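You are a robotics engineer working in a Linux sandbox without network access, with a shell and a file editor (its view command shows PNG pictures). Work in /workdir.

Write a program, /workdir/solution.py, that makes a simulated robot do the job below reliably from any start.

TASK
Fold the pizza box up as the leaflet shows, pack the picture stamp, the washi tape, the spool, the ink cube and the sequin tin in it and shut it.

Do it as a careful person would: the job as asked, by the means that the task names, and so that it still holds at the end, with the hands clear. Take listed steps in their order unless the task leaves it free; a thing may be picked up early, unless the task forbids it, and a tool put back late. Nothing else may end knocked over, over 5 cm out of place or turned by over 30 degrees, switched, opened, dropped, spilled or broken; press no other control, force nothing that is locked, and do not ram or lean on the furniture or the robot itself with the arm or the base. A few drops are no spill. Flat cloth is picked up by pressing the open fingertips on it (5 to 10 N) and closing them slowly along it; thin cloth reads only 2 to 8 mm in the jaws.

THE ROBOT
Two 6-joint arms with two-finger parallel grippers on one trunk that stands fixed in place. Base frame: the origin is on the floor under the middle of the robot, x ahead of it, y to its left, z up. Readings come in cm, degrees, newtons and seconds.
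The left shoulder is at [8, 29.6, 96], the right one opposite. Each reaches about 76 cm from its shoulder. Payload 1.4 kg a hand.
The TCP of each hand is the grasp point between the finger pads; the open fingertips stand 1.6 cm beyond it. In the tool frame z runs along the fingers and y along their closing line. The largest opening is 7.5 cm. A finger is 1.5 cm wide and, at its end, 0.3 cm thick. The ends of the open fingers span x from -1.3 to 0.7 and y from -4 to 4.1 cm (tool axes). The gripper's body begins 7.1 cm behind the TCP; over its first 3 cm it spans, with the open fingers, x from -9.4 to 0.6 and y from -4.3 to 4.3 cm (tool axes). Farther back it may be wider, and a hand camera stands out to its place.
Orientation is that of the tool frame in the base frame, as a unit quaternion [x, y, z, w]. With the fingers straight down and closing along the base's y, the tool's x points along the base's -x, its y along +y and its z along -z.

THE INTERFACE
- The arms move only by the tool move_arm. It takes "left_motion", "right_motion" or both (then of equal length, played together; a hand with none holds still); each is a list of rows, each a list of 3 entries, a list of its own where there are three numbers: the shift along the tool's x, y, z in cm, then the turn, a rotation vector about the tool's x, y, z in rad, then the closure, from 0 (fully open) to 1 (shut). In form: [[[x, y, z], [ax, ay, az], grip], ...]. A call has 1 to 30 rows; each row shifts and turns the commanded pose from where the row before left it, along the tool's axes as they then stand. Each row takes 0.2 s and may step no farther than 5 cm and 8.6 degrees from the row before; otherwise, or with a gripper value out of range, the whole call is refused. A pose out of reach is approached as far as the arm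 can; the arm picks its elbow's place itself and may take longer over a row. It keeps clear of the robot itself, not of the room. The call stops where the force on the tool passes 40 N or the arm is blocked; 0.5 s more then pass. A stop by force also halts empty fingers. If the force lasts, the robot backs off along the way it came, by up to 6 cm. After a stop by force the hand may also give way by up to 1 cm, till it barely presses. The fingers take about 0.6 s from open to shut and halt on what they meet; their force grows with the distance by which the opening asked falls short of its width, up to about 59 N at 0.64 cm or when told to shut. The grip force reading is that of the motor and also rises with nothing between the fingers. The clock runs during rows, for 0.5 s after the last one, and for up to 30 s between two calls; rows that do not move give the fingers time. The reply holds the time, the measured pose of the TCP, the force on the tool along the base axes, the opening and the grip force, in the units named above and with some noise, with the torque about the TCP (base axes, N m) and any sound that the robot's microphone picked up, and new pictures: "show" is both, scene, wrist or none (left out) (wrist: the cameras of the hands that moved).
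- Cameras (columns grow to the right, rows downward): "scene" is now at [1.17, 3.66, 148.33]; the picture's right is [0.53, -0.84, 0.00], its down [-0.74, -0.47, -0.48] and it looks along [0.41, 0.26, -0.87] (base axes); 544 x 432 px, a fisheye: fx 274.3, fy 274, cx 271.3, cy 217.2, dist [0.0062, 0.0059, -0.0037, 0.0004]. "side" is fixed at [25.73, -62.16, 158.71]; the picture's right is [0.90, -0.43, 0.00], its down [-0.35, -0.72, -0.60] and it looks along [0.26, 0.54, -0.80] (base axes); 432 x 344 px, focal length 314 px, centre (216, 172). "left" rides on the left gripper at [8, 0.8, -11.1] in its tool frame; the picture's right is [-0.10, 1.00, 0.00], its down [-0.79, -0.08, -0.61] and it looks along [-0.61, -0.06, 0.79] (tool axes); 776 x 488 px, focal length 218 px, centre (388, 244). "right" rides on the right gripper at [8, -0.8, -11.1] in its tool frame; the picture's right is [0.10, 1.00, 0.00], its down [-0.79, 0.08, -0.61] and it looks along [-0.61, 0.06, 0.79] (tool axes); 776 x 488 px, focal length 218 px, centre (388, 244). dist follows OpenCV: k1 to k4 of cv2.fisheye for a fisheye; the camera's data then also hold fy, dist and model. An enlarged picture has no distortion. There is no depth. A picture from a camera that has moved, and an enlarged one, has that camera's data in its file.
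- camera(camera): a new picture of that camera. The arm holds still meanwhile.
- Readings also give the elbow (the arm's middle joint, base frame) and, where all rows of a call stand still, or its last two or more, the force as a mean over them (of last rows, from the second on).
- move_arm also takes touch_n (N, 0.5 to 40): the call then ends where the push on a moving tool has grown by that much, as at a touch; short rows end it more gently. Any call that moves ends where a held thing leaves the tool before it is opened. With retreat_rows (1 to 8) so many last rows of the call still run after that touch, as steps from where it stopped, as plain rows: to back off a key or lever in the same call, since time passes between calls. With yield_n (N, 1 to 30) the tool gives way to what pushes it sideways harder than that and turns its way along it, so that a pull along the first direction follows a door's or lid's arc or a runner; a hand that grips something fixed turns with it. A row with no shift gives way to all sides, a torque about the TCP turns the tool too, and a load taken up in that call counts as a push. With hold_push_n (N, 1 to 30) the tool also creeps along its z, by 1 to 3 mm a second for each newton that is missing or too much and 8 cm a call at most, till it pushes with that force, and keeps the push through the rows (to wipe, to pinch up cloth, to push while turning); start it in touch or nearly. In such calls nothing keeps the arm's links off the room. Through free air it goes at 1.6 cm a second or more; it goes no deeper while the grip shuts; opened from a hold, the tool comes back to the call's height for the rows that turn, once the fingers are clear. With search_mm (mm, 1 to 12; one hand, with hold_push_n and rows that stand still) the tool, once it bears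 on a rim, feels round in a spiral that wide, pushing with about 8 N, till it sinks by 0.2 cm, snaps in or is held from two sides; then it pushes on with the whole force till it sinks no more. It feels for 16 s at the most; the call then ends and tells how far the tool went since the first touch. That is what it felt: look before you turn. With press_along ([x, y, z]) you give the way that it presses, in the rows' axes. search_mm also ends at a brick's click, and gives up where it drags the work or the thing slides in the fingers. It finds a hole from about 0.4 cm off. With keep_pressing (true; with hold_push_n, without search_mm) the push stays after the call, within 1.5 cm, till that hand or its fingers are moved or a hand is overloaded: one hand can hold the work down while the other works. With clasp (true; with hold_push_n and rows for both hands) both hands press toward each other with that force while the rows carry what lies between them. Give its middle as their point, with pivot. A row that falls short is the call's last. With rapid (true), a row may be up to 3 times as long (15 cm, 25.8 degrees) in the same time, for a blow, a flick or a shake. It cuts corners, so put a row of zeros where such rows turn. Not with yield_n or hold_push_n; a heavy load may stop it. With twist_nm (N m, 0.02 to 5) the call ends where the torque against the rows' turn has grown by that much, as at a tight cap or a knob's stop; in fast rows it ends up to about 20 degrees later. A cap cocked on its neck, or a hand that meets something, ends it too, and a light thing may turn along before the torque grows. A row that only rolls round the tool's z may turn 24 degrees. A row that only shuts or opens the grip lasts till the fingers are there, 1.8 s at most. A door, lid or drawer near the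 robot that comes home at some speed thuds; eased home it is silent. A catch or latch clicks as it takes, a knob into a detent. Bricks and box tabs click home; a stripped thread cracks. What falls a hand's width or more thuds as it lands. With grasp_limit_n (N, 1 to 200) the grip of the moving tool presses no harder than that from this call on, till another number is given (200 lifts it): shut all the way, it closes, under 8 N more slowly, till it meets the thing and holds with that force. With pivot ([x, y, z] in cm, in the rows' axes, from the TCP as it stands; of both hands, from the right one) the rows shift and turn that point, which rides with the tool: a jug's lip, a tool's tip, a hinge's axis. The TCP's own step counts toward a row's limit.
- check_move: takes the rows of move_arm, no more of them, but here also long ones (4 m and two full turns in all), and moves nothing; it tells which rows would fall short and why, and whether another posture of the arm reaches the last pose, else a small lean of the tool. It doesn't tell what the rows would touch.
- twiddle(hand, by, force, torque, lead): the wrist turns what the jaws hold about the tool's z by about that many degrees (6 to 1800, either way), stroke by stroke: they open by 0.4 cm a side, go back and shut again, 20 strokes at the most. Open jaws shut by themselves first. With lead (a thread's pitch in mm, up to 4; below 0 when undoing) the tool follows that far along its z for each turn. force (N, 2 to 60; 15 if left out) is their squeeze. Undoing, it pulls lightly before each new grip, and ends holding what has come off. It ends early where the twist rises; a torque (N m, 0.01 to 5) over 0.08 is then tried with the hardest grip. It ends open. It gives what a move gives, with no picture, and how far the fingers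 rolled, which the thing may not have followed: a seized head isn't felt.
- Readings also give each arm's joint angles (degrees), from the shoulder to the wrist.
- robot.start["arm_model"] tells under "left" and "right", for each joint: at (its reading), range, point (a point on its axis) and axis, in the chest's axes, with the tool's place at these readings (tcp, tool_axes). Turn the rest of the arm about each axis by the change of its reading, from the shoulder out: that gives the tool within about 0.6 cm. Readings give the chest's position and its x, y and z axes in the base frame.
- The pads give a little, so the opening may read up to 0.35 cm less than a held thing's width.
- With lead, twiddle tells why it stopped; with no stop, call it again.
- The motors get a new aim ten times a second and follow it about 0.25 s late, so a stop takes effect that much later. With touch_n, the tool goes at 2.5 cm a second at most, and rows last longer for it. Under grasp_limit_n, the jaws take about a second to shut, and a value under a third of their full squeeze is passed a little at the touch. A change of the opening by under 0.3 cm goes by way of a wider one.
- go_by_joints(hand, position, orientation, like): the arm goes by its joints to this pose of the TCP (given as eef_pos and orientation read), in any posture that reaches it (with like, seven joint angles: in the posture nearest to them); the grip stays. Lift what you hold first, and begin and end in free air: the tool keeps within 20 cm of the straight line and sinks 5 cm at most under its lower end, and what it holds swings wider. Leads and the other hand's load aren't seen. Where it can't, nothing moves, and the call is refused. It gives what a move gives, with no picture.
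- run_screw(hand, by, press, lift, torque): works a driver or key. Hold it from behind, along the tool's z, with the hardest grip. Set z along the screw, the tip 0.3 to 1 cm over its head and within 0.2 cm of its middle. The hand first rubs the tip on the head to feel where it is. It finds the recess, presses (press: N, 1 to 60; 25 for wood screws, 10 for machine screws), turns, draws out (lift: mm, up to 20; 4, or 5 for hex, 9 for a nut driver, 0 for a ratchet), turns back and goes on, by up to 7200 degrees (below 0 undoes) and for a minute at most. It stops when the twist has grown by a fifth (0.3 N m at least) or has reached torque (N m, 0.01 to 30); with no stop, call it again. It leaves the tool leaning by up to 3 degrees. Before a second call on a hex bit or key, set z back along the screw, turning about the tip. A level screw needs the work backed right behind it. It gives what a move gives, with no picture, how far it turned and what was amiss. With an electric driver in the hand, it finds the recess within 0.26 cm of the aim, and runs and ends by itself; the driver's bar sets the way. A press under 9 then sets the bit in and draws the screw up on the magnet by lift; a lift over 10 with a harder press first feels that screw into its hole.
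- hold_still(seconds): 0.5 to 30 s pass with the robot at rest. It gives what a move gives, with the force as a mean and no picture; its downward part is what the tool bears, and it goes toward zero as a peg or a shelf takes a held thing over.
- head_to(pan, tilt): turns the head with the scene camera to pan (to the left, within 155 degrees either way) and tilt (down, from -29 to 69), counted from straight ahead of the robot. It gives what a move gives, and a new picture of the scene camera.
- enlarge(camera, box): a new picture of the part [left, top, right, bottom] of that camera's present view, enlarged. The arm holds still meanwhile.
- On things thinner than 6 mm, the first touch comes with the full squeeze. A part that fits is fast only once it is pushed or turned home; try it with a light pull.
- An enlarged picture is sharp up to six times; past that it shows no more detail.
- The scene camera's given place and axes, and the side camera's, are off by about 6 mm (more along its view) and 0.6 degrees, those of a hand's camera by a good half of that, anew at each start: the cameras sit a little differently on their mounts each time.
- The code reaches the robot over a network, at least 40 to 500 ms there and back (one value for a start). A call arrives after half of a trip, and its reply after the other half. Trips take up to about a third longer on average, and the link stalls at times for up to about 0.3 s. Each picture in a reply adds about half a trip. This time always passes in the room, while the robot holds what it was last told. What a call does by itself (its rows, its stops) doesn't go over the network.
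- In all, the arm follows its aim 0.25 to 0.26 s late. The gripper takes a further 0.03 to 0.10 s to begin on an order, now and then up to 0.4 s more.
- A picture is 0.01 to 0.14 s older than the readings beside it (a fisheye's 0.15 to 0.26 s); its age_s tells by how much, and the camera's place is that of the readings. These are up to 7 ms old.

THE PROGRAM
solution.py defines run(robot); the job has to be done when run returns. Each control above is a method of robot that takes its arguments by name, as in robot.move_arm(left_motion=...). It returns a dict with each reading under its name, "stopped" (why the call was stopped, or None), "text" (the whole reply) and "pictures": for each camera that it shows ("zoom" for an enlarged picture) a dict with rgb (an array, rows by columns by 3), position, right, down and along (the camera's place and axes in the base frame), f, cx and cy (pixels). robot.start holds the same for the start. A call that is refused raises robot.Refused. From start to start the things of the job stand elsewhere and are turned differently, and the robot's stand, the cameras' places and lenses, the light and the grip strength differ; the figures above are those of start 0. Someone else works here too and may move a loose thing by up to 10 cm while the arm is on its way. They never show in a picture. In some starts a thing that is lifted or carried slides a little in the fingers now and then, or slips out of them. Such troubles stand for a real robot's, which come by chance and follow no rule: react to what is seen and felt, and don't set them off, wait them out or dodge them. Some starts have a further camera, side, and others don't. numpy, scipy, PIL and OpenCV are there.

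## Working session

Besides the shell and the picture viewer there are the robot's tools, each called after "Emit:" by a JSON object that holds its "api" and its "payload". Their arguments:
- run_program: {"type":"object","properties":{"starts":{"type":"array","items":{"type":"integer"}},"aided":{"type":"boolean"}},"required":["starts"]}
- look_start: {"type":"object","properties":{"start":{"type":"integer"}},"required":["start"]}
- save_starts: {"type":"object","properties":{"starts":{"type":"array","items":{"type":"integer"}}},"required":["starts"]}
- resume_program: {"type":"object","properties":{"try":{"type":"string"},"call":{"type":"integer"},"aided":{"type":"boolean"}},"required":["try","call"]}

Start 0 reads:
clock: 0.0
left_eef_pos: [37.07, 22.93, 95.41]
left_orientation: [0.001, 1.0, 0.003, -0.002]
left_contact_force: [0.2, -0.1, -0.4]
left_moment: [0.02, 0.02, -0.02]
left_width: 7.49
left_grasp_force: 0.1
left_joint angles: [11.4, 20.2, 0.0, 86.7, 73.4, 90.2, 11.3]
left_elbow: [16.81, 27.58, 120.75]
right_eef_pos: [26.92, -4.71, 95.36]
right_orientation: [-0.002, 1.0, 0.0, 0.002]
right_contact_force: [-1.0, -1.1, 0.4]
right_moment: [0.02, 0.01, 0.0]
right_width: 7.48
right_grasp_force: 0.0
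right_joint angles: [45.0, 19.0, 0.0, 88.3, 72.6, 90.1, 44.8]
right_elbow: [13.47, -22.43, 120.98]
chest position: [-0.0, -0.01, 95.99]
chest axes: [[1.0, 0.0, 0.0], [0.0, 1.0, 0.0], [0.0, 0.0, 1.0]]
head pan, tilt: [32.3, 61.0]
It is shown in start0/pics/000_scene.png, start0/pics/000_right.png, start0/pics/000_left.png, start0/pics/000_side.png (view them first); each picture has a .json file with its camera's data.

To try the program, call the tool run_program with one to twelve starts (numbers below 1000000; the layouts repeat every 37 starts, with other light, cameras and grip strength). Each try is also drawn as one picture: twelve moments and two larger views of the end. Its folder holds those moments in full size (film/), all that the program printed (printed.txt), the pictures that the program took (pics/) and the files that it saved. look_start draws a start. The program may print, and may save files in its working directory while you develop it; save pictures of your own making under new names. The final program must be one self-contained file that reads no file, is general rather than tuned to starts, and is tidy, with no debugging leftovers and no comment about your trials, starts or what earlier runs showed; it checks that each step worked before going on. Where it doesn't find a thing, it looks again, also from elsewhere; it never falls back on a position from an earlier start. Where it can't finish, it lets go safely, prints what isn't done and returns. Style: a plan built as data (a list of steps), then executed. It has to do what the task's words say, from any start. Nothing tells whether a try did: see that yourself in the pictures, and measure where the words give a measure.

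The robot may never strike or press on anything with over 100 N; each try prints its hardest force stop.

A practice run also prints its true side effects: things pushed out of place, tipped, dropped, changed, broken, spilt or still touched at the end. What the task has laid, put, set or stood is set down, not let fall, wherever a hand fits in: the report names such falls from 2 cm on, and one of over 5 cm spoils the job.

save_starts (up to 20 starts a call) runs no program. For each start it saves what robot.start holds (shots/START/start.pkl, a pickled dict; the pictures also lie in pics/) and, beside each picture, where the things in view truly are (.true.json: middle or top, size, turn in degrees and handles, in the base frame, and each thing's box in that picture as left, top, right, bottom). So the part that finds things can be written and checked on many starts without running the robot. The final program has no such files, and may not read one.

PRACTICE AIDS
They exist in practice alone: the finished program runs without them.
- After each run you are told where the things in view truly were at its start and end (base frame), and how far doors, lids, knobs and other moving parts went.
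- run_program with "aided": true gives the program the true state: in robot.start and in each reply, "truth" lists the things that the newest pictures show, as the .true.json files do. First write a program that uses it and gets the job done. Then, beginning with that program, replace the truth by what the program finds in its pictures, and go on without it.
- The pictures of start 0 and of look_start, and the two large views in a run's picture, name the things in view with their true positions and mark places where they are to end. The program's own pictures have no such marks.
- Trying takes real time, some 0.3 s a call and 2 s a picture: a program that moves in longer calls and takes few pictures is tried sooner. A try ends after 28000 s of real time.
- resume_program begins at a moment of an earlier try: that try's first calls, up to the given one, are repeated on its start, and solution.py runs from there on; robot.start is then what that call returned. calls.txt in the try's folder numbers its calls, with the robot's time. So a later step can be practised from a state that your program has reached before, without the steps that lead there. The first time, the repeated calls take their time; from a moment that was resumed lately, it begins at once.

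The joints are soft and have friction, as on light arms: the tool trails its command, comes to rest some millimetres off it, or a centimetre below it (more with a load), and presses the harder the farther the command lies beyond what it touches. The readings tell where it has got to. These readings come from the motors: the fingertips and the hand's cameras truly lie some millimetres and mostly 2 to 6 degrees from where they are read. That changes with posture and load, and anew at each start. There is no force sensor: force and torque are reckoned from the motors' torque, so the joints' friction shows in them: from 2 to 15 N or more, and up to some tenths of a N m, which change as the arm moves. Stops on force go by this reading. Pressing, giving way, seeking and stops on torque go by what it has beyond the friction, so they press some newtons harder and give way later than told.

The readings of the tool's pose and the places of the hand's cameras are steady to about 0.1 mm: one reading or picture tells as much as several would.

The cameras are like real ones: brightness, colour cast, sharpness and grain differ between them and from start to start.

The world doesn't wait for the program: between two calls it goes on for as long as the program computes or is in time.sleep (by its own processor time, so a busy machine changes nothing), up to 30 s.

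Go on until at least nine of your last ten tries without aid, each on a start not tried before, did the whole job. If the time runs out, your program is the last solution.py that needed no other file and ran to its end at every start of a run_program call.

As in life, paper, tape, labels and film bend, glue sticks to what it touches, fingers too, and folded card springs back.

```bash
cd /workdir; ls -laR . | head -60; cat start0/pics/*.json; nproc; free -g; python3 -V
```

```text
.:
total 16
drwxr-xr-x  4 agent agent 4096 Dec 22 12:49 .
drwxr-xr-x 22 root  root  4096 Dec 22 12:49 ..
drwxr-xr-x  2 agent agent 4096 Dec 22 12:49 pics
drwxr-xr-x  3 agent agent 4096 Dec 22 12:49 start0

./pics:
total 8
drwxr-xr-x 2 agent agent 4096 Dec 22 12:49 .
drwxr-xr-x 4 agent agent 4096 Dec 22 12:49 ..

./start0:
total 12
drwxr-xr-x 3 agent agent 4096 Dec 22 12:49 .
drwxr-xr-x 4 agent agent 4096 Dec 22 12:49 ..
drwxr-xr-x 2 agent agent 4096 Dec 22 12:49 pics

./start0/pics:
total 1452
drwxr-xr-x 2 agent agent   4096 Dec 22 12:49 .
drwxr-xr-x 3 agent agent   4096 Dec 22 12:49 ..
-rw-r--r-- 1 agent agent    196 Jan  1  1970 000_left.json
-rw-r--r-- 1 agent agent 457148 Jan  1  1970 000_left.png
-rw-r--r-- 1 agent agent    194 Jan  1  1970 000_right.json
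-rw-r--r-- 1 agent agent 445409 Jan  1  1970 000_right.png
-rw-r--r-- 1 agent agent    269 Jan  1  1970 000_scene.json
-rw-r--r-- 1 agent agent 321587 Jan  1  1970 000_scene.png
-rw-r--r-- 1 agent agent    196 Jan  1  1970 000_side.json
-rw-r--r-- 1 agent agent 229950 Jan  1  1970 000_side.png
{"position": [29.1, 23.61, 106.53], "right": [0.0991, 0.9951, 0.0052], "down": [0.7891, -0.0818, 0.6089], "along": [0.6062, -0.0563, -0.7933], "f": 217.5, "cx": 388.0, "cy": 244.0, "age_s": 0.098}{"position": [18.88, -5.49, 106.45], "right": [-0.1015, 0.9948, 0.001], "down": [0.7849, 0.0795, 0.6145], "along": [0.6112, 0.0632, -0.7889], "f": 217.5, "cx": 388.0, "cy": 244.0, "age_s": 0.09}{"position": [1.17, 3.66, 148.33], "right": [0.5349, -0.8449, 0.0], "down": [-0.7389, -0.4678, -0.485], "along": [0.4098, 0.2594, -0.8745], "f": 274.3, "cx": 271.3, "cy": 217.2, "fy": 274.0, "dist": [0.0062, 0.0059, -0.0037, 0.0004], "model": "fisheye", "age_s": 0.228}{"position": [25.73, -62.16, 158.71], "right": [0.902, -0.4318, 0.0], "down": [-0.3457, -0.7222, -0.5991], "along": [0.2587, 0.5404, -0.8007], "f": 313.6, "cx": 216.0, "cy": 172.0, "age_s": 0.112}2
               total        used        free      shared  buff/cache   available
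Mem:               3           0           3           0           0           3
Swap:              0           0           0
Python 3.13.15
```

View /workdir/start0/pics/000_scene.png

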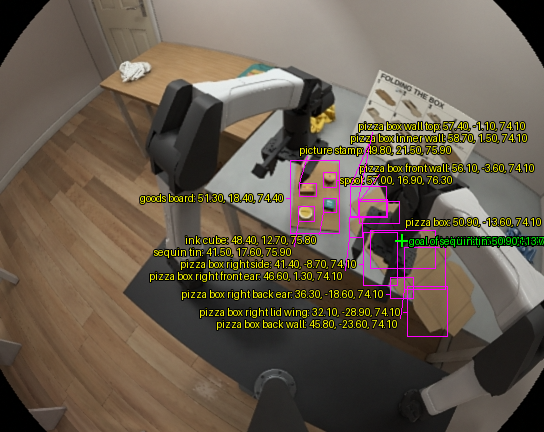

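View /workdir/start0/pics/000_right.png

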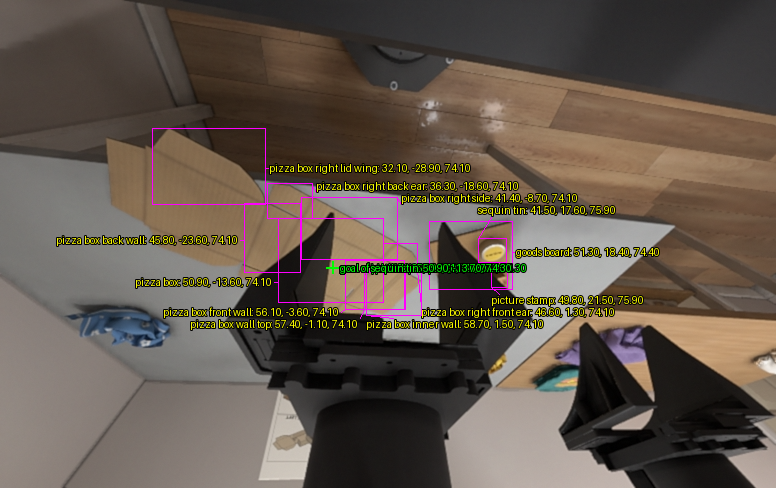

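View /workdir/start0/pics/000_left.png

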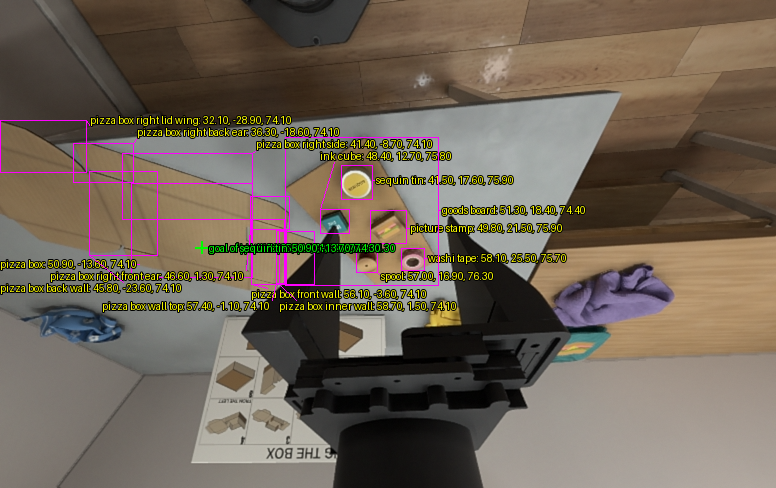

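View /workdir/start0/pics/000_side.png

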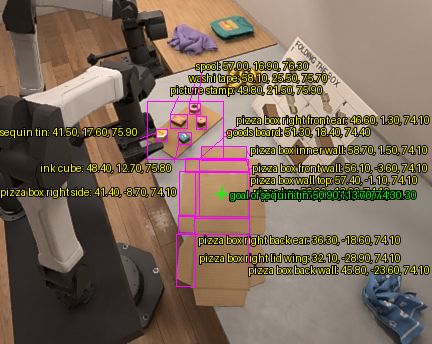

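Emit:
{"api": "save_starts", "payload": {"starts": [0,1,2,3,4,5,6,7,8,9,10,11,12,13,14,15,16,17,18,19]}}

```text
shots/0: start.pkl, pics/000_scene.true.json, pics/000_right.true.json, pics/000_left.true.json, pics/000_side.true.json
shots/1: start.pkl, pics/000_scene.true.json, pics/000_right.true.json, pics/000_left.true.json, pics/000_side.true.json
shots/2: start.pkl, pics/000_scene.true.json, pics/000_right.true.json, pics/000_left.true.json, pics/000_side.true.json
shots/3: start.pkl, pics/000_scene.true.json, pics/000_right.true.json, pics/000_left.true.json, pics/000_side.true.json
shots/4: start.pkl, pics/000_scene.true.json, pics/000_right.true.json, pics/000_left.true.json, pics/000_side.true.json
shots/5: start.pkl, pics/000_scene.true.json, pics/000_right.true.json, pics/000_left.true.json, pics/000_side.true.json
shots/6: start.pkl, pics/000_scene.true.json, pics/000_right.true.json, pics/000_left.true.json, pics/000_side.true.json
shots/7: start.pkl, pics/000_scene.true.json, pics/000_right.true.json, pics/000_left.true.json, pics/000_side.true.json
shots/8: start.pkl, pics/000_scene.true.json, pics/000_right.true.json, pics/000_left.true.json, pics/000_side.true.json
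shots/9: start.pkl, pics/000_scene.true.json, pics/000_right.true.json, pics/000_left.true.json, pics/000_side.true.json
shots/10: start.pkl, pics/000_scene.true.json, pics/000_right.true.json, pics/000_left.true.json, pics/000_side.true.json
shots/11: start.pkl, pics/000_scene.true.json, pics/000_right.true.json, pics/000_left.true.json, pics/000_side.true.json
shots/12: start.pkl, pics/000_scene.true.json, pics/000_right.true.json, pics/000_left.true.json, pics/000_side.true.json
shots/13: start.pkl, pics/000_scene.true.json, pics/000_right.true.json, pics/000_left.true.json, pics/000_side.true.json
shots/14: start.pkl, pics/000_scene.true.json, pics/000_right.true.json, pics/000_left.true.json, pics/000_side.true.json
shots/15: start.pkl, pics/000_scene.true.json, pics/000_right.true.json, pics/000_left.true.json, pics/000_side.true.json
shots/16: start.pkl, pics/000_scene.true.json, pics/000_right.true.json, pics/000_left.true.json, pics/000_side.true.json
shots/17: start.pkl, pics/000_scene.true.json, pics/000_right.true.json, pics/000_left.true.json, pics/000_side.true.json
shots/18: start.pkl, pics/000_scene.true.json, pics/000_right.true.json, pics/000_left.true.json, pics/000_side.true.json
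shots/19: start.pkl, pics/000_scene.true.json, pics/000_right.true.json, pics/000_left.true.json, pics/000_side.true.json
```

```bash
cd /workdir; ls -R shots/0; for f in shots/0/pics/*true.json; do echo $f; python3 -c "
import json,sys
d=json.load(open('$f'))
for t in (d if isinstance(d,list) else d.items()): print(t)
"; done; python3 -c "
import pickle
d=pickle.load(open('shots/0/start.pkl','rb'))
for k,v in d.items():
    if k!='pictures': print(k,':',v)
for k,v in d['pictures'].items(): print(k,{a:(b if a!='rgb' else b.shape) for a,b in v.items()})
"; pip list 2>/dev/null
```

```text
shots/0:
pics
start.pkl

shots/0/pics:
000_left.json
000_left.png
000_left.true.json
000_right.json
000_right.png
000_right.true.json
000_scene.json
000_scene.png
000_scene.true.json
000_side.json
000_side.png
000_side.true.json
shots/0/pics/000_left.true.json
('time_s', 0.0)
('things', [{'name': 'pizza box', 'centre': [50.9, -13.6, 74.1], 'size': [16.3, 17.3, 0.3], 'yaw': 153.0, 'tilt': 0, 'foot_top_z': [74.0, 74.3], 'box': [131, 183, 252, 277]}, {'name': 'picture stamp', 'centre': [49.8, 21.5, 75.9], 'size': [5.0, 3.6, 2.2], 'yaw': -59.0, 'tilt': 0, 'foot_top_z': [74.8, 77.0], 'box': [370, 210, 406, 243]}, {'name': 'pizza box inside', 'top': [50.9, -13.7, 74.3], 'size': [13.6, 13.6], 'yaw': 153.0}, {'name': 'washi tape', 'centre': [58.1, 25.5, 75.7], 'size': [4.2, 4.2, 1.8], 'yaw': -65.0, 'tilt': 0, 'foot_top_z': [74.8, 76.6], 'box': [401, 248, 424, 270]}, {'name': 'spool', 'centre': [57.0, 16.9, 76.3], 'size': [3.8, 3.8, 3.0], 'yaw': -65.0, 'tilt': 0, 'foot_top_z': [74.8, 77.8], 'box': [356, 247, 377, 272]}, {'name': 'ink cube', 'centre': [48.4, 12.7, 75.8], 'size': [3.4, 3.4, 2.0], 'yaw': -74.0, 'tilt': 0, 'foot_top_z': [74.8, 76.8], 'box': [320, 209, 349, 233]}, {'name': 'sequin tin',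 'centre': [41.5, 17.6, 75.9], 'size': [4.4, 4.4, 2.2], 'yaw': -65.0, 'tilt': 0, 'foot_top_z': [74.8, 77.0], 'box': [341, 165, 372, 199]}, {'name': 'goods board', 'centre': [51.3, 18.4, 74.4], 'size': [15.0, 27.0, 0.8], 'yaw': -65.0, 'tilt': 0, 'foot_top_z': [74.0, 74.8], 'box': [285, 137, 438, 285]}, {'name': 'pizza box right side', 'centre': [41.4, -8.7, 74.1], 'moves': 'turns', 'axis': [0.46, 0.89, 0.0], 'pivot': [43.7, -9.8, 74.1], 'now': 0.0, 'shut_open': [90.0, 0.0], 'box': [122, 153, 252, 219]}, {'name': 'pizza box right back ear', 'centre': [36.3, -18.6, 74.1], 'handles': [[35.6, -20.7, 74.1]], 'moves': 'turns', 'axis': [-0.89, 0.46, 0.0], 'pivot': [37.5, -16.0, 74.1], 'now': 0.0, 'shut_open': [90.0, 0.0], 'box': [73, 143, 133, 182]}, {'name': 'pizza box right front ear', 'centre': [46.6, 1.3, 74.1], 'handles': [[48.0, 3.1, 74.1]], 'moves': 'turns', 'axis': [0.89, -0.46, 0.0], 'pivot': [45.2, -1.2, 74.1], 'now': -0.0, 'shut_open': [90.0, 0.0], 'box': [250, 196, 289, 229]}, {'name': 'pizza box right lid wing', 'centre': [32.1, -28.9, 74.1], 'handles': [[30.2, -29.2, 74.1]], 'moves': 'turns', 'axis': [0.46, 0.89, 0.0], 'pivot': [34.0, -29.5, 74.1], 'now': 0.0, 'shut_open': [90.0, 0.0], 'box': [0, 120, 86, 172]}, {'name': 'pizza box back wall', 'centre': [45.8, -23.6, 74.1], 'moves': 'turns', 'axis': [-0.89, 0.46, 0.0], 'pivot': [46.9, -21.3, 74.1], 'now': -0.0, 'shut_open': [90.0, 0.0], 'box': [89, 171, 157, 255]}, {'name': 'pizza box front wall', 'centre': [56.1, -3.6, 74.1], 'moves': 'turns', 'axis': [0.89, -0.46, 0.0], 'pivot': [54.9, -5.9, 74.1], 'now': -0.0, 'shut_open': [90.0, 0.0], 'box': [251, 219, 284, 284]}, {'name': 'pizza box inner wall', 'centre': [58.7, 1.5, 74.1], 'handles': [[59.5, 3.0, 74.1]], 'moves': 'turns', 'axis': [0.89, -0.46, 0.0], 'pivot':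 [57.6, -0.8, 74.1], 'now': -0.0, 'shut_open': [90.0, 0.0], 'box': [279, 231, 314, 284]}, {'name': 'pizza box wall top', 'centre': [57.4, -1.1, 74.1], 'moves': 'turns', 'axis': [0.89, -0.46, 0.0], 'pivot': [57.3, -1.4, 74.1], 'now': -0.0, 'shut_open': [90.0, 0.0], 'box': [276, 230, 286, 283]}])
shots/0/pics/000_right.true.json
('time_s', 0.0)
('things', [{'name': 'pizza box', 'centre': [50.9, -13.6, 74.1], 'size': [16.3, 17.3, 0.3], 'yaw': 153.0, 'tilt': 0, 'foot_top_z': [74.0, 74.3], 'box': [278, 218, 383, 302]}, {'name': 'picture stamp', 'centre': [49.8, 21.5, 75.9], 'size': [5.0, 3.6, 2.2], 'yaw': -59.0, 'tilt': 0, 'foot_top_z': [74.8, 77.0], 'box': [491, 270, 507, 287]}, {'name': 'pizza box inside', 'top': [50.9, -13.7, 74.3], 'size': [13.6, 13.6], 'yaw': 153.0}, {'name': 'washi tape', 'centre': [58.1, 25.5, 75.7], 'size': [4.2, 4.2, 1.8], 'yaw': -65.0, 'tilt': 0, 'foot_top_z': [74.8, 76.6]}, {'name': 'spool', 'centre': [57.0, 16.9, 76.3], 'size': [3.8, 3.8, 3.0], 'yaw': -65.0, 'tilt': 0, 'foot_top_z': [74.8, 77.8]}, {'name': 'ink cube', 'centre': [48.4, 12.7, 75.8], 'size': [3.4, 3.4, 2.0], 'yaw': -74.0, 'tilt': 0, 'foot_top_z': [74.8, 76.8]}, {'name': 'sequin tin', 'centre': [41.5, 17.6, 75.9], 'size': [4.4, 4.4, 2.2], 'yaw': -65.0, 'tilt': 0, 'foot_top_z': [74.8, 77.0], 'box': [478, 238, 506, 262]}, {'name': 'goods board', 'centre': [51.3, 18.4, 74.4], 'size': [15.0, 27.0, 0.8], 'yaw': -65.0, 'tilt': 0, 'foot_top_z': [74.0, 74.8], 'box': [429, 221, 512, 289]}, {'name': 'pizza box right side', 'centre': [41.4, -8.7, 74.1], 'moves': 'turns', 'axis': [0.46, 0.89, 0.0], 'pivot': [43.7, -9.8, 74.1], 'now': 0.0, 'shut_open': [90.0, 0.0], 'box': [301, 197, 397, 259]}, {'name': 'pizza box right back ear', 'centre': [36.3, -18.6, 74.1], 'handles': [[35.6, -20.7, 74.1]], 'moves':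 'turns', 'axis': [-0.89, 0.46, 0.0], 'pivot': [37.5, -16.0, 74.1], 'now': 0.0, 'shut_open': [90.0, 0.0], 'box': [267, 183, 312, 218]}, {'name': 'pizza box right front ear', 'centre': [46.6, 1.3, 74.1], 'handles': [[48.0, 3.1, 74.1]], 'moves': 'turns', 'axis': [0.89, -0.46, 0.0], 'pivot': [45.2, -1.2, 74.1], 'now': -0.0, 'shut_open': [90.0, 0.0], 'box': [383, 243, 417, 270]}, {'name': 'pizza box right lid wing', 'centre': [32.1, -28.9, 74.1], 'handles': [[30.2, -29.2, 74.1]], 'moves': 'turns', 'axis': [0.46, 0.89, 0.0], 'pivot': [34.0, -29.5, 74.1], 'now': 0.0, 'shut_open': [90.0, 0.0], 'box': [152, 128, 265, 204]}, {'name': 'pizza box back wall', 'centre': [45.8, -23.6, 74.1], 'moves': 'turns', 'axis': [-0.89, 0.46, 0.0], 'pivot': [46.9, -21.3, 74.1], 'now': -0.0, 'shut_open': [90.0, 0.0], 'box': [244, 203, 300, 272]}, {'name': 'pizza box front wall', 'centre': [56.1, -3.6, 74.1], 'moves': 'turns', 'axis': [0.89, -0.46, 0.0], 'pivot': [54.9, -5.9, 74.1], 'now': -0.0, 'shut_open': [90.0, 0.0], 'box': [345, 260, 404, 309]}, {'name': 'pizza box inner wall', 'centre': [58.7, 1.5, 74.1], 'handles': [[59.5, 3.0, 74.1]], 'moves': 'turns', 'axis': [0.89, -0.46, 0.0], 'pivot': [57.6, -0.8, 74.1], 'now': -0.0, 'shut_open': [90.0, 0.0], 'box': [366, 272, 421, 315]}, {'name': 'pizza box wall top', 'centre': [57.4, -1.1, 74.1], 'moves': 'turns', 'axis': [0.89, -0.46, 0.0], 'pivot': [57.3, -1.4, 74.1], 'now': -0.0, 'shut_open': [90.0, 0.0], 'box': [364, 271, 405, 309]}])
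shots/0/pics/000_scene.true.json
('time_s', 0.0)
('things', [{'name': 'pizza box', 'centre': [50.9, -13.6, 74.1], 'size': [16.3, 17.3, 0.3], 'yaw': 153.0, 'tilt': 0, 'foot_top_z': [74.0, 74.3], 'box': [370, 230, 435, 268]}, {'name': 'picture stamp', 'centre': [49.8, 21.5, 75.9], 'size': [5.0, 3.6, 2.2], 'yaw': -59.0, 'tilt': 0, 'foot_top_z': [74.8, 77.0], 'box': [299, 183, 316, 196]}, {'name': 'pizza box inside', 'top': [50.9, -13.7, 74.3], 'size': [13.6, 13.6], 'yaw': 153.0}, {'name': 'washi tape', 'centre': [58.1, 25.5, 75.7], 'size': [4.2, 4.2, 1.8], 'yaw': -65.0, 'tilt': 0, 'foot_top_z': [74.8, 76.6]}, {'name': 'spool', 'centre': [57.0, 16.9, 76.3], 'size': [3.8, 3.8, 3.0], 'yaw': -65.0, 'tilt': 0, 'foot_top_z': [74.8, 77.8], 'box': [323, 172, 336, 187]}, {'name': 'ink cube', 'centre': [48.4, 12.7, 75.8], 'size': [3.4, 3.4, 2.0], 'yaw': -74.0, 'tilt': 0, 'foot_top_z': [74.8, 76.8], 'box': [323, 198, 336, 212]}, {'name': 'sequin tin', 'centre': [41.5, 17.6, 75.9], 'size': [4.4, 4.4, 2.2], 'yaw': -65.0, 'tilt': 0, 'foot_top_z': [74.8, 77.0], 'box': [298, 206, 314, 221]}, {'name': 'goods board', 'centre': [51.3, 18.4, 74.4], 'size': [15.0, 27.0, 0.8], 'yaw': -65.0, 'tilt': 0, 'foot_top_z': [74.0, 74.8], 'box': [290, 160, 339, 233]}, {'name': 'pizza box right side', 'centre': [41.4, -8.7, 74.1], 'moves': 'turns', 'axis': [0.46, 0.89, 0.0], 'pivot': [43.7, -9.8, 74.1], 'now': 0.0, 'shut_open': [90.0, 0.0], 'box': [363, 232, 397, 285]}, {'name': 'pizza box right back ear', 'centre': [36.3, -18.6, 74.1], 'handles': [[35.6, -20.7, 74.1]], 'moves': 'turns', 'axis': [-0.89, 0.46, 0.0], 'pivot': [37.5, -16.0, 74.1], 'now': 0.0, 'shut_open': [90.0, 0.0], 'box': [390, 277, 413, 298]}, {'name': 'pizza box right front ear', 'centre': [46.6, 1.3, 74.1], 'handles': [[48.0, 3.1, 74.1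]], 'moves': 'turns', 'axis': [0.89, -0.46, 0.0], 'pivot': [45.2, -1.2, 74.1], 'now': -0.0, 'shut_open': [90.0, 0.0], 'box': [349, 217, 362, 237]}, {'name': 'pizza box right lid wing', 'centre': [32.1, -28.9, 74.1], 'handles': [[30.2, -29.2, 74.1]], 'moves': 'turns', 'axis': [0.46, 0.89, 0.0], 'pivot': [34.0, -29.5, 74.1], 'now': 0.0, 'shut_open': [90.0, 0.0], 'box': [407, 286, 447, 336]}, {'name': 'pizza box back wall', 'centre': [45.8, -23.6, 74.1], 'moves': 'turns', 'axis': [-0.89, 0.46, 0.0], 'pivot': [46.9, -21.3, 74.1], 'now': -0.0, 'shut_open': [90.0, 0.0], 'box': [404, 247, 445, 289]}, {'name': 'pizza box front wall', 'centre': [56.1, -3.6, 74.1], 'moves': 'turns', 'axis': [0.89, -0.46, 0.0], 'pivot': [54.9, -5.9, 74.1], 'now': -0.0, 'shut_open': [90.0, 0.0], 'box': [359, 201, 399, 223]}, {'name': 'pizza box inner wall', 'centre': [58.7, 1.5, 74.1], 'handles': [[59.5, 3.0, 74.1]], 'moves': 'turns', 'axis': [0.89, -0.46, 0.0], 'pivot': [57.6, -0.8, 74.1], 'now': -0.0, 'shut_open': [90.0, 0.0], 'box': [350, 186, 386, 216]}, {'name': 'pizza box wall top', 'centre': [57.4, -1.1, 74.1], 'moves': 'turns', 'axis': [0.89, -0.46, 0.0], 'pivot': [57.3, -1.4, 74.1], 'now': -0.0, 'shut_open': [90.0, 0.0], 'box': [358, 199, 387, 217]}])
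shots/0/pics/000_side.true.json
('time_s', 0.0)
('things', [{'name': 'pizza box', 'centre': [50.9, -13.6, 74.1], 'size': [16.3, 17.3, 0.3], 'yaw': 153.0, 'tilt': 0, 'foot_top_z': [74.0, 74.3], 'box': [195, 171, 249, 218]}, {'name': 'picture stamp', 'centre': [49.8, 21.5, 75.9], 'size': [5.0, 3.6, 2.2], 'yaw': -59.0, 'tilt': 0, 'foot_top_z': [74.8, 77.0], 'box': [170, 114, 187, 128]}, {'name': 'pizza box inside', 'top': [50.9, -13.7, 74.3], 'size': [13.6, 13.6], 'yaw': 153.0}, {'name': 'washi tape', 'centre': [58.1, 25.5, 75.7], 'size': [4.2, 4.2, 1.8], 'yaw': -65.0, 'tilt': 0, 'foot_top_z': [74.8, 76.6], 'box': [189, 103, 200, 114]}, {'name': 'spool', 'centre': [57.0, 16.9, 76.3], 'size': [3.8, 3.8, 3.0], 'yaw': -65.0, 'tilt': 0, 'foot_top_z': [74.8, 77.8], 'box': [196, 116, 206, 129]}, {'name': 'ink cube', 'centre': [48.4, 12.7, 75.8], 'size': [3.4, 3.4, 2.0], 'yaw': -74.0, 'tilt': 0, 'foot_top_z': [74.8, 76.8], 'box': [178, 132, 191, 144]}, {'name': 'sequin tin', 'centre': [41.5, 17.6, 75.9], 'size': [4.4, 4.4, 2.2], 'yaw': -65.0, 'tilt': 0, 'foot_top_z': [74.8, 77.0], 'box': [156, 129, 167, 141]}, {'name': 'goods board', 'centre': [51.3, 18.4, 74.4], 'size': [15.0, 27.0, 0.8], 'yaw': -65.0, 'tilt': 0, 'foot_top_z': [74.0, 74.8], 'box': [147, 101, 223, 159]}, {'name': 'pizza box right side', 'centre': [41.4, -8.7, 74.1], 'moves': 'turns', 'axis': [0.46, 0.89, 0.0], 'pivot': [43.7, -9.8, 74.1], 'now': 0.0, 'shut_open': [90.0, 0.0], 'box': [179, 171, 199, 216]}, {'name': 'pizza box right back ear', 'centre': [36.3, -18.6, 74.1], 'handles': [[35.6, -20.7, 74.1]], 'moves': 'turns', 'axis': [-0.89, 0.46, 0.0], 'pivot': [37.5, -16.0, 74.1], 'now': 0.0, 'shut_open': [90.0, 0.0], 'box': [178, 215, 194, 233]}, {'name': 'pizza box right front ear', 'centre': [46.6, 1.3, 74.1], 'handles':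 [[48.0, 3.1, 74.1]], 'moves': 'turns', 'axis': [0.89, -0.46, 0.0], 'pivot': [45.2, -1.2, 74.1], 'now': -0.0, 'shut_open': [90.0, 0.0], 'box': [185, 158, 199, 172]}, {'name': 'pizza box right lid wing', 'centre': [32.1, -28.9, 74.1], 'handles': [[30.2, -29.2, 74.1]], 'moves': 'turns', 'axis': [0.46, 0.89, 0.0], 'pivot': [34.0, -29.5, 74.1], 'now': 0.0, 'shut_open': [90.0, 0.0], 'box': [176, 234, 195, 286]}, {'name': 'pizza box back wall', 'centre': [45.8, -23.6, 74.1], 'moves': 'turns', 'axis': [-0.89, 0.46, 0.0], 'pivot': [46.9, -21.3, 74.1], 'now': -0.0, 'shut_open': [90.0, 0.0], 'box': [194, 216, 249, 234]}, {'name': 'pizza box front wall', 'centre': [56.1, -3.6, 74.1], 'moves': 'turns', 'axis': [0.89, -0.46, 0.0], 'pivot': [54.9, -5.9, 74.1], 'now': -0.0, 'shut_open': [90.0, 0.0], 'box': [199, 159, 248, 172]}, {'name': 'pizza box inner wall', 'centre': [58.7, 1.5, 74.1], 'handles': [[59.5, 3.0, 74.1]], 'moves': 'turns', 'axis': [0.89, -0.46, 0.0], 'pivot': [57.6, -0.8, 74.1], 'now': -0.0, 'shut_open': [90.0, 0.0], 'box': [201, 146, 246, 159]}, {'name': 'pizza box wall top', 'centre': [57.4, -1.1, 74.1], 'moves': 'turns', 'axis': [0.89, -0.46, 0.0], 'pivot': [57.3, -1.4, 74.1], 'now': -0.0, 'shut_open': [90.0, 0.0], 'box': [201, 158, 246, 160]}])
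stopped : None
text : clock: 0.0
left_eef_pos: [37.07, 22.93, 95.41]
left_orientation: [0.001, 1.0, 0.003, -0.002]
left_contact_force: [0.2, -0.1, -0.4]
left_moment: [0.02, 0.02, -0.02]
left_width: 7.49
left_grasp_force: 0.1
left_joint angles: [11.4, 20.2, 0.0, 86.7, 73.4, 90.2, 11.3]
left_elbow: [16.81, 27.58, 120.75]
right_eef_pos: [26.92, -4.71, 95.36]
right_orientation: [-0.002, 1.0, 0.0, 0.002]
right_contact_force: [-1.0, -1.1, 0.4]
right_moment: [0.02, 0.01, 0.0]
right_width: 7.48
right_grasp_force: 0.0
right_joint angles: [45.0, 19.0, 0.0, 88.3, 72.6, 90.1, 44.8]
right_elbow: [13.47, -22.43, 120.98]
chest position: [-0.0, -0.01, 95.99]
chest axes: [[1.0, 0.0, 0.0], [0.0, 1.0, 0.0], [0.0, 0.0, 1.0]]
head pan, tilt: [32.3, 61.0]
clock : 0.0
left_eef_pos : [37.07, 22.93, 95.41]
left_orientation : [0.001, 1.0, 0.003, -0.002]
left_contact_force : [0.2, -0.1, -0.4]
left_moment : [0.02, 0.02, -0.02]
left_width : 7.49
left_grasp_force : 0.1
left_joint angles : [11.4, 20.2, 0.0, 86.7, 73.4, 90.2, 11.3]
left_elbow : [16.81, 27.58, 120.75]
right_eef_pos : [26.92, -4.71, 95.36]
right_orientation : [-0.002, 1.0, 0.0, 0.002]
right_contact_force : [-1.0, -1.1, 0.4]
right_moment : [0.02, 0.01, 0.0]
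right_width : 7.48
right_grasp_force : 0.0
right_joint angles : [45.0, 19.0, 0.0, 88.3, 72.6, 90.1, 44.8]
right_elbow : [13.47, -22.43, 120.98]
chest position : [-0.0, -0.01, 95.99]
chest axes : [[1.0, 0.0, 0.0], [0.0, 1.0, 0.0], [0.0, 0.0, 1.0]]
head pan, tilt : [32.3, 61.0]
arm_model : {'left': {'at': [11.4, 20.19, 0.0, 86.66, 73.43, 90.21, 11.26], 'range': [[-148.0, 173.0], [-88.0, 118.0], [0.0, 0.0], [2.0, 175.0], [-88.0, 88.0], [2.0, 178.0], [-118.0, 118.0]], 'point': [[6.0, 30.0, -4.09], [7.96, 29.6, 0.0], [7.96, 29.6, 0.0], [16.89, 27.8, 24.78], [41.58, 22.82, 23.42], [45.42, 22.05, 16.0], [41.53, 22.85, 12.49]], 'axis': [[0.0, 0.0, -1.0], [0.1977, 0.9803, 0.0], [0.0, 0.0, 0.0], [0.1977, 0.9803, 0.0], [0.1977, 0.9803, 0.0], [0.9802, -0.1977, -0.0049], [0.004, -0.0046, 1.0]], 'slides': [False, False, False, False, False, False, False], 'tcp': [37.08, 22.92, -0.59], 'tool_axes': [[-1.0, 0.0026, 0.004], [0.0026, 1.0, 0.0046], [-0.004, 0.0046, -1.0]]}, 'right': {'at': [45.01, 18.99, 0.0, 88.32, 72.58, 90.1, 44.83], 'range': [[-148.0, 173.0], [-88.0, 118.0], [0.0, 0.0], [2.0, 175.0], [-88.0, 88.0], [2.0, 178.0], [-118.0, 118.0]], 'point': [[6.0, -30.0, -4.09], [7.41, -28.58, 0.0], [7.41, -28.58, 0.0], [13.49, -22.51, 24.96], [31.29, -4.71, 23.4], [34.09, -1.9, 16.01], [31.31, -4.7, 12.47]], 'axis': [[0.0, 0.0, 1.0], [-0.7072, 0.707, 0.0], [0.0, 0.0, 0.0], [-0.7072, 0.707, 0.0], [-0.7072, 0.707, 0.0], [-0.707, -0.7072, -0.002], [0.0027, 0.0001, -1.0]], 'slides': [False, False, False, False, False, False, False], 'tcp': [26.94, -4.71, -0.64], 'tool_axes': [[-1.0, -0.0031, -0.0027], [-0.0031, 1.0, 0.0001], [0.0027, 0.0001, -1.0]]}}
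scene {'position': array([  1.17,   3.66, 148.33]), 'right': array([ 0.5349, -0.8449,  0.    ]), 'down': array([-0.7389, -0.4678, -0.485 ]), 'along': array([ 0.4098,  0.2594, -0.8745]), 'f': 274.3, 'cx': 271.3, 'cy': 217.2, 'fy': 274.0, 'dist': array([ 0.0062,  0.0059, -0.0037,  0.0004]), 'model': 'fisheye', 'age_s': 0.228, 'rgb': (432, 544, 3)}
right {'position': array([ 18.88,  -5.49, 106.45]), 'right': array([-0.1015,  0.9948,  0.001 ]), 'down': array([0.7849, 0.0795, 0.6145]), 'along': array([ 0.6112,  0.0632, -0.7889]), 'f': 217.5, 'cx': 388.0, 'cy': 244.0, 'age_s': 0.09, 'rgb': (488, 776, 3)}
left {'position': array([ 29.1 ,  23.61, 106.53]), 'right': array([0.0991, 0.9951, 0.0052]), 'down': array([ 0.7891, -0.0818,  0.6089]), 'along': array([ 0.6062, -0.0563, -0.7933]), 'f': 217.5, 'cx': 388.0, 'cy': 244.0, 'age_s': 0.098, 'rgb': (488, 776, 3)}
side {'position': array([ 25.73, -62.16, 158.71]), 'right': array([ 0.902 , -0.4318,  0.    ]), 'down': array([-0.3457, -0.7222, -0.5991]), 'along': array([ 0.2587,  0.5404, -0.8007]), 'f': 313.6, 'cx': 216.0, 'cy': 172.0, 'age_s': 0.112, 'rgb': (344, 432, 3)}
```

Emit:
{"api": "save_starts", "payload": {"starts": [20,21,22,23,24,25,26,27,28,29,30,31,32,33,34,35,36]}}

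```text
shots/20: start.pkl, pics/000_scene.true.json, pics/000_right.true.json, pics/000_left.true.json, pics/000_side.true.json
shots/21: start.pkl, pics/000_scene.true.json, pics/000_right.true.json, pics/000_left.true.json, pics/000_side.true.json
shots/22: start.pkl, pics/000_scene.true.json, pics/000_right.true.json, pics/000_left.true.json, pics/000_side.true.json
shots/23: start.pkl, pics/000_scene.true.json, pics/000_right.true.json, pics/000_left.true.json, pics/000_side.true.json
shots/24: start.pkl, pics/000_scene.true.json, pics/000_right.true.json, pics/000_left.true.json, pics/000_side.true.json
shots/25: start.pkl, pics/000_scene.true.json, pics/000_right.true.json, pics/000_left.true.json, pics/000_side.true.json
shots/26: start.pkl, pics/000_scene.true.json, pics/000_right.true.json, pics/000_left.true.json, pics/000_side.true.json
shots/27: start.pkl, pics/000_scene.true.json, pics/000_right.true.json, pics/000_left.true.json, pics/000_side.true.json
shots/28: start.pkl, pics/000_scene.true.json, pics/000_right.true.json, pics/000_left.true.json, pics/000_side.true.json
shots/29: start.pkl, pics/000_scene.true.json, pics/000_right.true.json, pics/000_left.true.json, pics/000_side.true.json
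shots/30: start.pkl, pics/000_scene.true.json, pics/000_right.true.json, pics/000_left.true.json, pics/000_side.true.json
shots/31: start.pkl, pics/000_scene.true.json, pics/000_right.true.json, pics/000_left.true.json, pics/000_side.true.json
shots/32: start.pkl, pics/000_scene.true.json, pics/000_right.true.json, pics/000_left.true.json, pics/000_side.true.json
shots/33: start.pkl, pics/000_scene.true.json, pics/000_right.true.json, pics/000_left.true.json, pics/000_side.true.json
shots/34: start.pkl, pics/000_scene.true.json, pics/000_right.true.json, pics/000_left.true.json, pics/000_side.true.json
shots/35: start.pkl, pics/000_scene.true.json, pics/000_right.true.json, pics/000_left.true.json, pics/000_side.true.json
shots/36: start.pkl, pics/000_scene.true.json, pics/000_right.true.json, pics/000_left.true.json, pics/000_side.true.json
```

```bash
cd /workdir; cat > tt.py <<'E'
import json,glob,pickle
def truth(s):
    T={}
    for f in glob.glob(f'shots/{s}/pics/*.true.json'):
        for t in json.load(open(f))['things']:
            T[t['name']]=t
    return T
if __name__=='__main__':
  names=set()
  for s in range(37):
    T=truth(s); names|=set(T)
    d=pickle.load(open(f'shots/{s}/start.pkl','rb'))
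    b=T['pizza box'];g=T.get('goods board',{})
    print(s,b['centre'],b['size'],b['yaw'],'| board',g.get('centre'),g.get('size'),g.get('yaw'),'|',list(d['pictures']),d['chest position'],d['head pan, tilt'],len(T))
  print(names)
E
python3 tt.py
```

```text
0 [50.9, -13.6, 74.1] [16.3, 17.3, 0.3] 153.0 | board [51.3, 18.4, 74.4] [15.0, 27.0, 0.8] -65.0 | ['scene', 'right', 'left', 'side'] [-0.0, -0.01, 95.99] [32.3, 61.0] 16
1 [51.2, -23.7, 74.1] [16.3, 17.3, 0.3] -6.0 | board None None None | ['scene', 'right', 'left', 'side'] [-0.01, 0.03, 95.99] [-6.7, 68.8] 16
2 [41.4, -6.7, 74.1] [16.3, 17.3, 0.3] -179.0 | board [47.0, 37.2, 74.4] [15.0, 27.0, 0.8] 137.0 | ['scene', 'right', 'left', 'side'] [0.02, -0.0, 95.99] [40.8, 65.4] 16
3 [33.2, -0.7, 74.1] [16.3, 17.3, 0.3] 160.0 | board [41.5, 34.2, 74.4] [15.0, 27.0, 0.8] 41.0 | ['scene', 'right', 'left', 'side'] [-0.02, 0.0, 95.99] [43.1, 57.5] 16
4 [44.1, -14.8, 74.1] [16.3, 17.3, 0.3] -179.0 | board [50.6, 18.3, 74.4] [15.0, 27.0, 0.8] -106.0 | ['scene', 'right', 'left', 'side'] [0.0, -0.01, 95.99] [35.8, 68.8] 16
5 [55.2, -31.3, 74.1] [16.3, 17.3, 0.3] 144.0 | board None None None | ['scene', 'right', 'left', 'side'] [-0.01, 0.01, 96.0] [-11.3, 62.5] 16
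6 [49.9, -17.3, 74.1] [16.3, 17.3, 0.3] 178.0 | board [45.1, 21.2, 74.4] [15.0, 27.0, 0.8] -159.0 | ['scene', 'right', 'left', 'side'] [-0.0, -0.0, 96.0] [22.3, 54.4] 16
7 [50.8, -8.8, 74.1] [16.3, 17.3, 0.3] 159.0 | board None None None | ['scene', 'right', 'left', 'side'] [0.02, -0.01, 95.99] [20.0, 63.7] 16
8 [39.3, -10.4, 74.1] [16.3, 17.3, 0.3] 179.0 | board None None None | ['scene', 'right', 'left', 'side'] [0.0, 0.01, 96.01] [7.7, 63.3] 16
9 [45.2, -19.1, 74.1] [16.3, 17.3, 0.3] 172.0 | board None None None | ['scene', 'right', 'left', 'side'] [-0.01, -0.01, 96.0] [-14.5, 41.2] 16
10 [50.9, -28.9, 74.1] [16.3, 17.3, 0.3] 172.0 | board [53.6, 7.3, 74.4] [15.0, 27.0, 0.8] 100.0 | ['scene', 'right', 'left', 'side'] [-0.0, 0.0, 96.01] [-20.8, 47.6] 16
11 [35.1, -29.4, 74.1] [16.3, 17.3, 0.3] 148.0 | board [36.3, 25.0, 74.4] [15.0, 27.0, 0.8] -108.0 | ['scene', 'right', 'left', 'side'] [-0.01, -0.01, 95.98] [9.2, 55.7] 16
12 [48.4, -6.0, 74.1] [16.3, 17.3, 0.3] 170.0 | board [50.1, 28.6, 74.4] [15.0, 27.0, 0.8] 63.0 | ['scene', 'right', 'left', 'side'] [-0.0, -0.01, 96.01] [34.6, 60.5] 16
13 [47.0, -17.4, 74.1] [16.3, 17.3, 0.3] 169.0 | board [49.5, 13.4, 74.4] [15.0, 27.0, 0.8] 104.0 | ['scene', 'right', 'left', 'side'] [0.01, 0.0, 96.0] [-25.7, 56.2] 16
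14 [44.0, -9.5, 74.1] [16.3, 17.3, 0.3] 153.0 | board [32.8, 26.8, 74.4] [15.0, 27.0, 0.8] 174.0 | ['scene', 'right', 'left', 'side'] [-0.0, -0.01, 95.99] [4.8, 68.8] 16
15 [47.5, -18.6, 74.1] [16.3, 17.3, 0.3] -168.0 | board [51.0, 23.8, 74.4] [15.0, 27.0, 0.8] 23.0 | ['scene', 'right', 'left', 'side'] [-0.0, -0.0, 96.01] [12.4, 38.2] 16
16 [46.9, -21.1, 74.1] [16.3, 17.3, 0.3] 171.0 | board None None None | ['scene', 'right', 'left', 'side'] [0.02, 0.01, 96.0] [8.7, 35.1] 16
17 [53.1, -22.4, 74.1] [16.3, 17.3, 0.3] 177.0 | board [50.6, 18.2, 74.4] [15.0, 27.0, 0.8] -160.0 | ['scene', 'right', 'left', 'side'] [0.0, 0.01, 95.99] [27.0, 46.6] 16
18 [48.6, -18.5, 74.1] [16.3, 17.3, 0.3] -176.0 | board [45.4, 20.5, 74.4] [15.0, 27.0, 0.8] 140.0 | ['scene', 'right', 'left', 'side'] [-0.0, -0.01, 96.01] [1.6, 68.8] 16
19 [44.1, -30.7, 74.1] [16.3, 17.3, 0.3] -13.0 | board None None None | ['scene', 'right', 'left', 'side'] [0.01, -0.0, 96.02] [16.1, 68.8] 16
20 [34.8, -14.8, 74.1] [16.3, 17.3, 0.3] -173.0 | board [40.6, 20.2, 74.4] [15.0, 27.0, 0.8] -123.0 | ['scene', 'right', 'left', 'side'] [0.01, 0.0, 95.98] [8.2, 57.1] 16
21 [34.6, -15.0, 74.1] [16.3, 17.3, 0.3] -171.0 | board None None None | ['scene', 'right', 'left', 'side'] [0.01, -0.01, 96.01] [-16.8, 66.2] 16
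22 [48.3, -25.5, 74.1] [16.3, 17.3, 0.3] -157.0 | board [46.3, 20.2, 74.4] [15.0, 27.0, 0.8] -168.0 | ['scene', 'right', 'left', 'side'] [-0.01, -0.01, 96.02] [7.4, 68.8] 16
23 [46.3, -16.4, 74.1] [16.3, 17.3, 0.3] -15.0 | board [51.3, 27.7, 74.4] [15.0, 27.0, 0.8] -74.0 | ['scene', 'right', 'left', 'side'] [0.01, 0.0, 96.0] [21.6, 60.2] 16
24 [46.1, -7.9, 74.1] [16.3, 17.3, 0.3] 142.0 | board [41.0, 26.6, 74.4] [15.0, 27.0, 0.8] -145.0 | ['scene', 'right', 'left', 'side'] [-0.02, 0.01, 96.0] [-21.0, 62.8] 16
25 [49.9, -13.6, 74.1] [16.3, 17.3, 0.3] 177.0 | board None None None | ['scene', 'right', 'left', 'side'] [-0.0, -0.01, 96.0] [-14.7, 63.7] 16
26 [44.4, -19.8, 74.1] [16.3, 17.3, 0.3] 163.0 | board None None None | ['scene', 'right', 'left', 'side'] [0.02, 0.02, 96.0] [-10.4, 60.1] 16
27 [39.0, -29.1, 74.1] [16.3, 17.3, 0.3] -9.0 | board [44.9, 26.2, 74.4] [15.0, 27.0, 0.8] 58.0 | ['scene', 'right', 'left', 'side'] [-0.01, -0.01, 96.01] [-8.7, 68.8] 16
28 [32.5, -17.8, 74.1] [16.3, 17.3, 0.3] -167.0 | board [39.3, 16.5, 74.4] [15.0, 27.0, 0.8] -179.0 | ['scene', 'right', 'left', 'side'] [-0.01, -0.01, 96.01] [2.0, 68.8] 16
29 [43.7, -7.5, 74.1] [16.3, 17.3, 0.3] 173.0 | board [51.5, 21.4, 74.4] [15.0, 27.0, 0.8] 80.0 | ['scene', 'right', 'left', 'side'] [0.01, 0.01, 95.98] [-10.2, 47.3] 16
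30 [46.7, -8.8, 74.1] [16.3, 17.3, 0.3] -175.0 | board [45.8, 26.1, 74.4] [15.0, 27.0, 0.8] 76.0 | ['scene', 'right', 'left', 'side'] [-0.01, 0.01, 96.0] [30.1, 64.1] 16
31 [42.2, -17.1, 74.1] [16.3, 17.3, 0.3] 177.0 | board [48.8, 29.8, 74.4] [15.0, 27.0, 0.8] -3.0 | ['scene', 'right', 'left', 'side'] [-0.0, -0.01, 95.99] [21.4, 68.8] 16
32 [47.4, -13.6, 74.1] [16.3, 17.3, 0.3] -174.0 | board [42.0, 25.9, 74.4] [15.0, 27.0, 0.8] 120.0 | ['scene', 'right', 'left', 'side'] [0.01, 0.0, 96.0] [27.1, 53.5] 16
33 [37.6, -12.9, 74.1] [16.3, 17.3, 0.3] 160.0 | board None None None | ['scene', 'right', 'left', 'side'] [0.02, 0.0, 96.0] [0.0, 67.0] 16
34 [36.9, -29.0, 74.1] [16.3, 17.3, 0.3] -170.0 | board [37.1, 9.8, 74.4] [15.0, 27.0, 0.8] -25.0 | ['scene', 'right', 'left', 'side'] [0.01, -0.02, 96.0] [18.6, 68.8] 16
35 [33.0, -30.9, 74.1] [16.3, 17.3, 0.3] -172.0 | board [43.4, 3.8, 74.4] [15.0, 27.0, 0.8] -85.0 | ['scene', 'right', 'left', 'side'] [0.01, -0.02, 96.02] [-28.1, 52.2] 16
36 [52.2, -11.2, 74.1] [16.3, 17.3, 0.3] 157.0 | board None None None | ['scene', 'right', 'left', 'side'] [-0.01, 0.01, 96.0] [3.1, 45.7] 16
{'pizza box wall top', 'pizza box right lid wing', 'pizza box left front ear', 'spool', 'goods board', 'pizza box left lid wing', 'picture stamp', 'washi tape', 'pizza box lid flap', 'sequin tin', 'pizza box inner wall', 'pizza box', 'pizza box right front ear', 'pizza box right back ear', 'pizza box right side', 'pizza box front wall', 'pizza box lid', 'pizza box left side', 'ink cube', 'pizza box back wall', 'pizza box left back ear', 'yellow napkin', 'pizza box inside'}
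```

```bash
cd /workdir; python3 -c "
from PIL import Image
import glob
for k,(a,b) in enumerate([(0,12),(12,24),(24,37)]):
    W=Image.new('RGB',(432*4,344*((b-a+3)//4)))
    for i,s in enumerate(range(a,b)):
        W.paste(Image.open(f'shots/{s}/pics/000_side.png'),(432*(i%4),344*(i//4)))
    W.save(f'pics/sides{k}.png')
"
```

```text
(no output)
```

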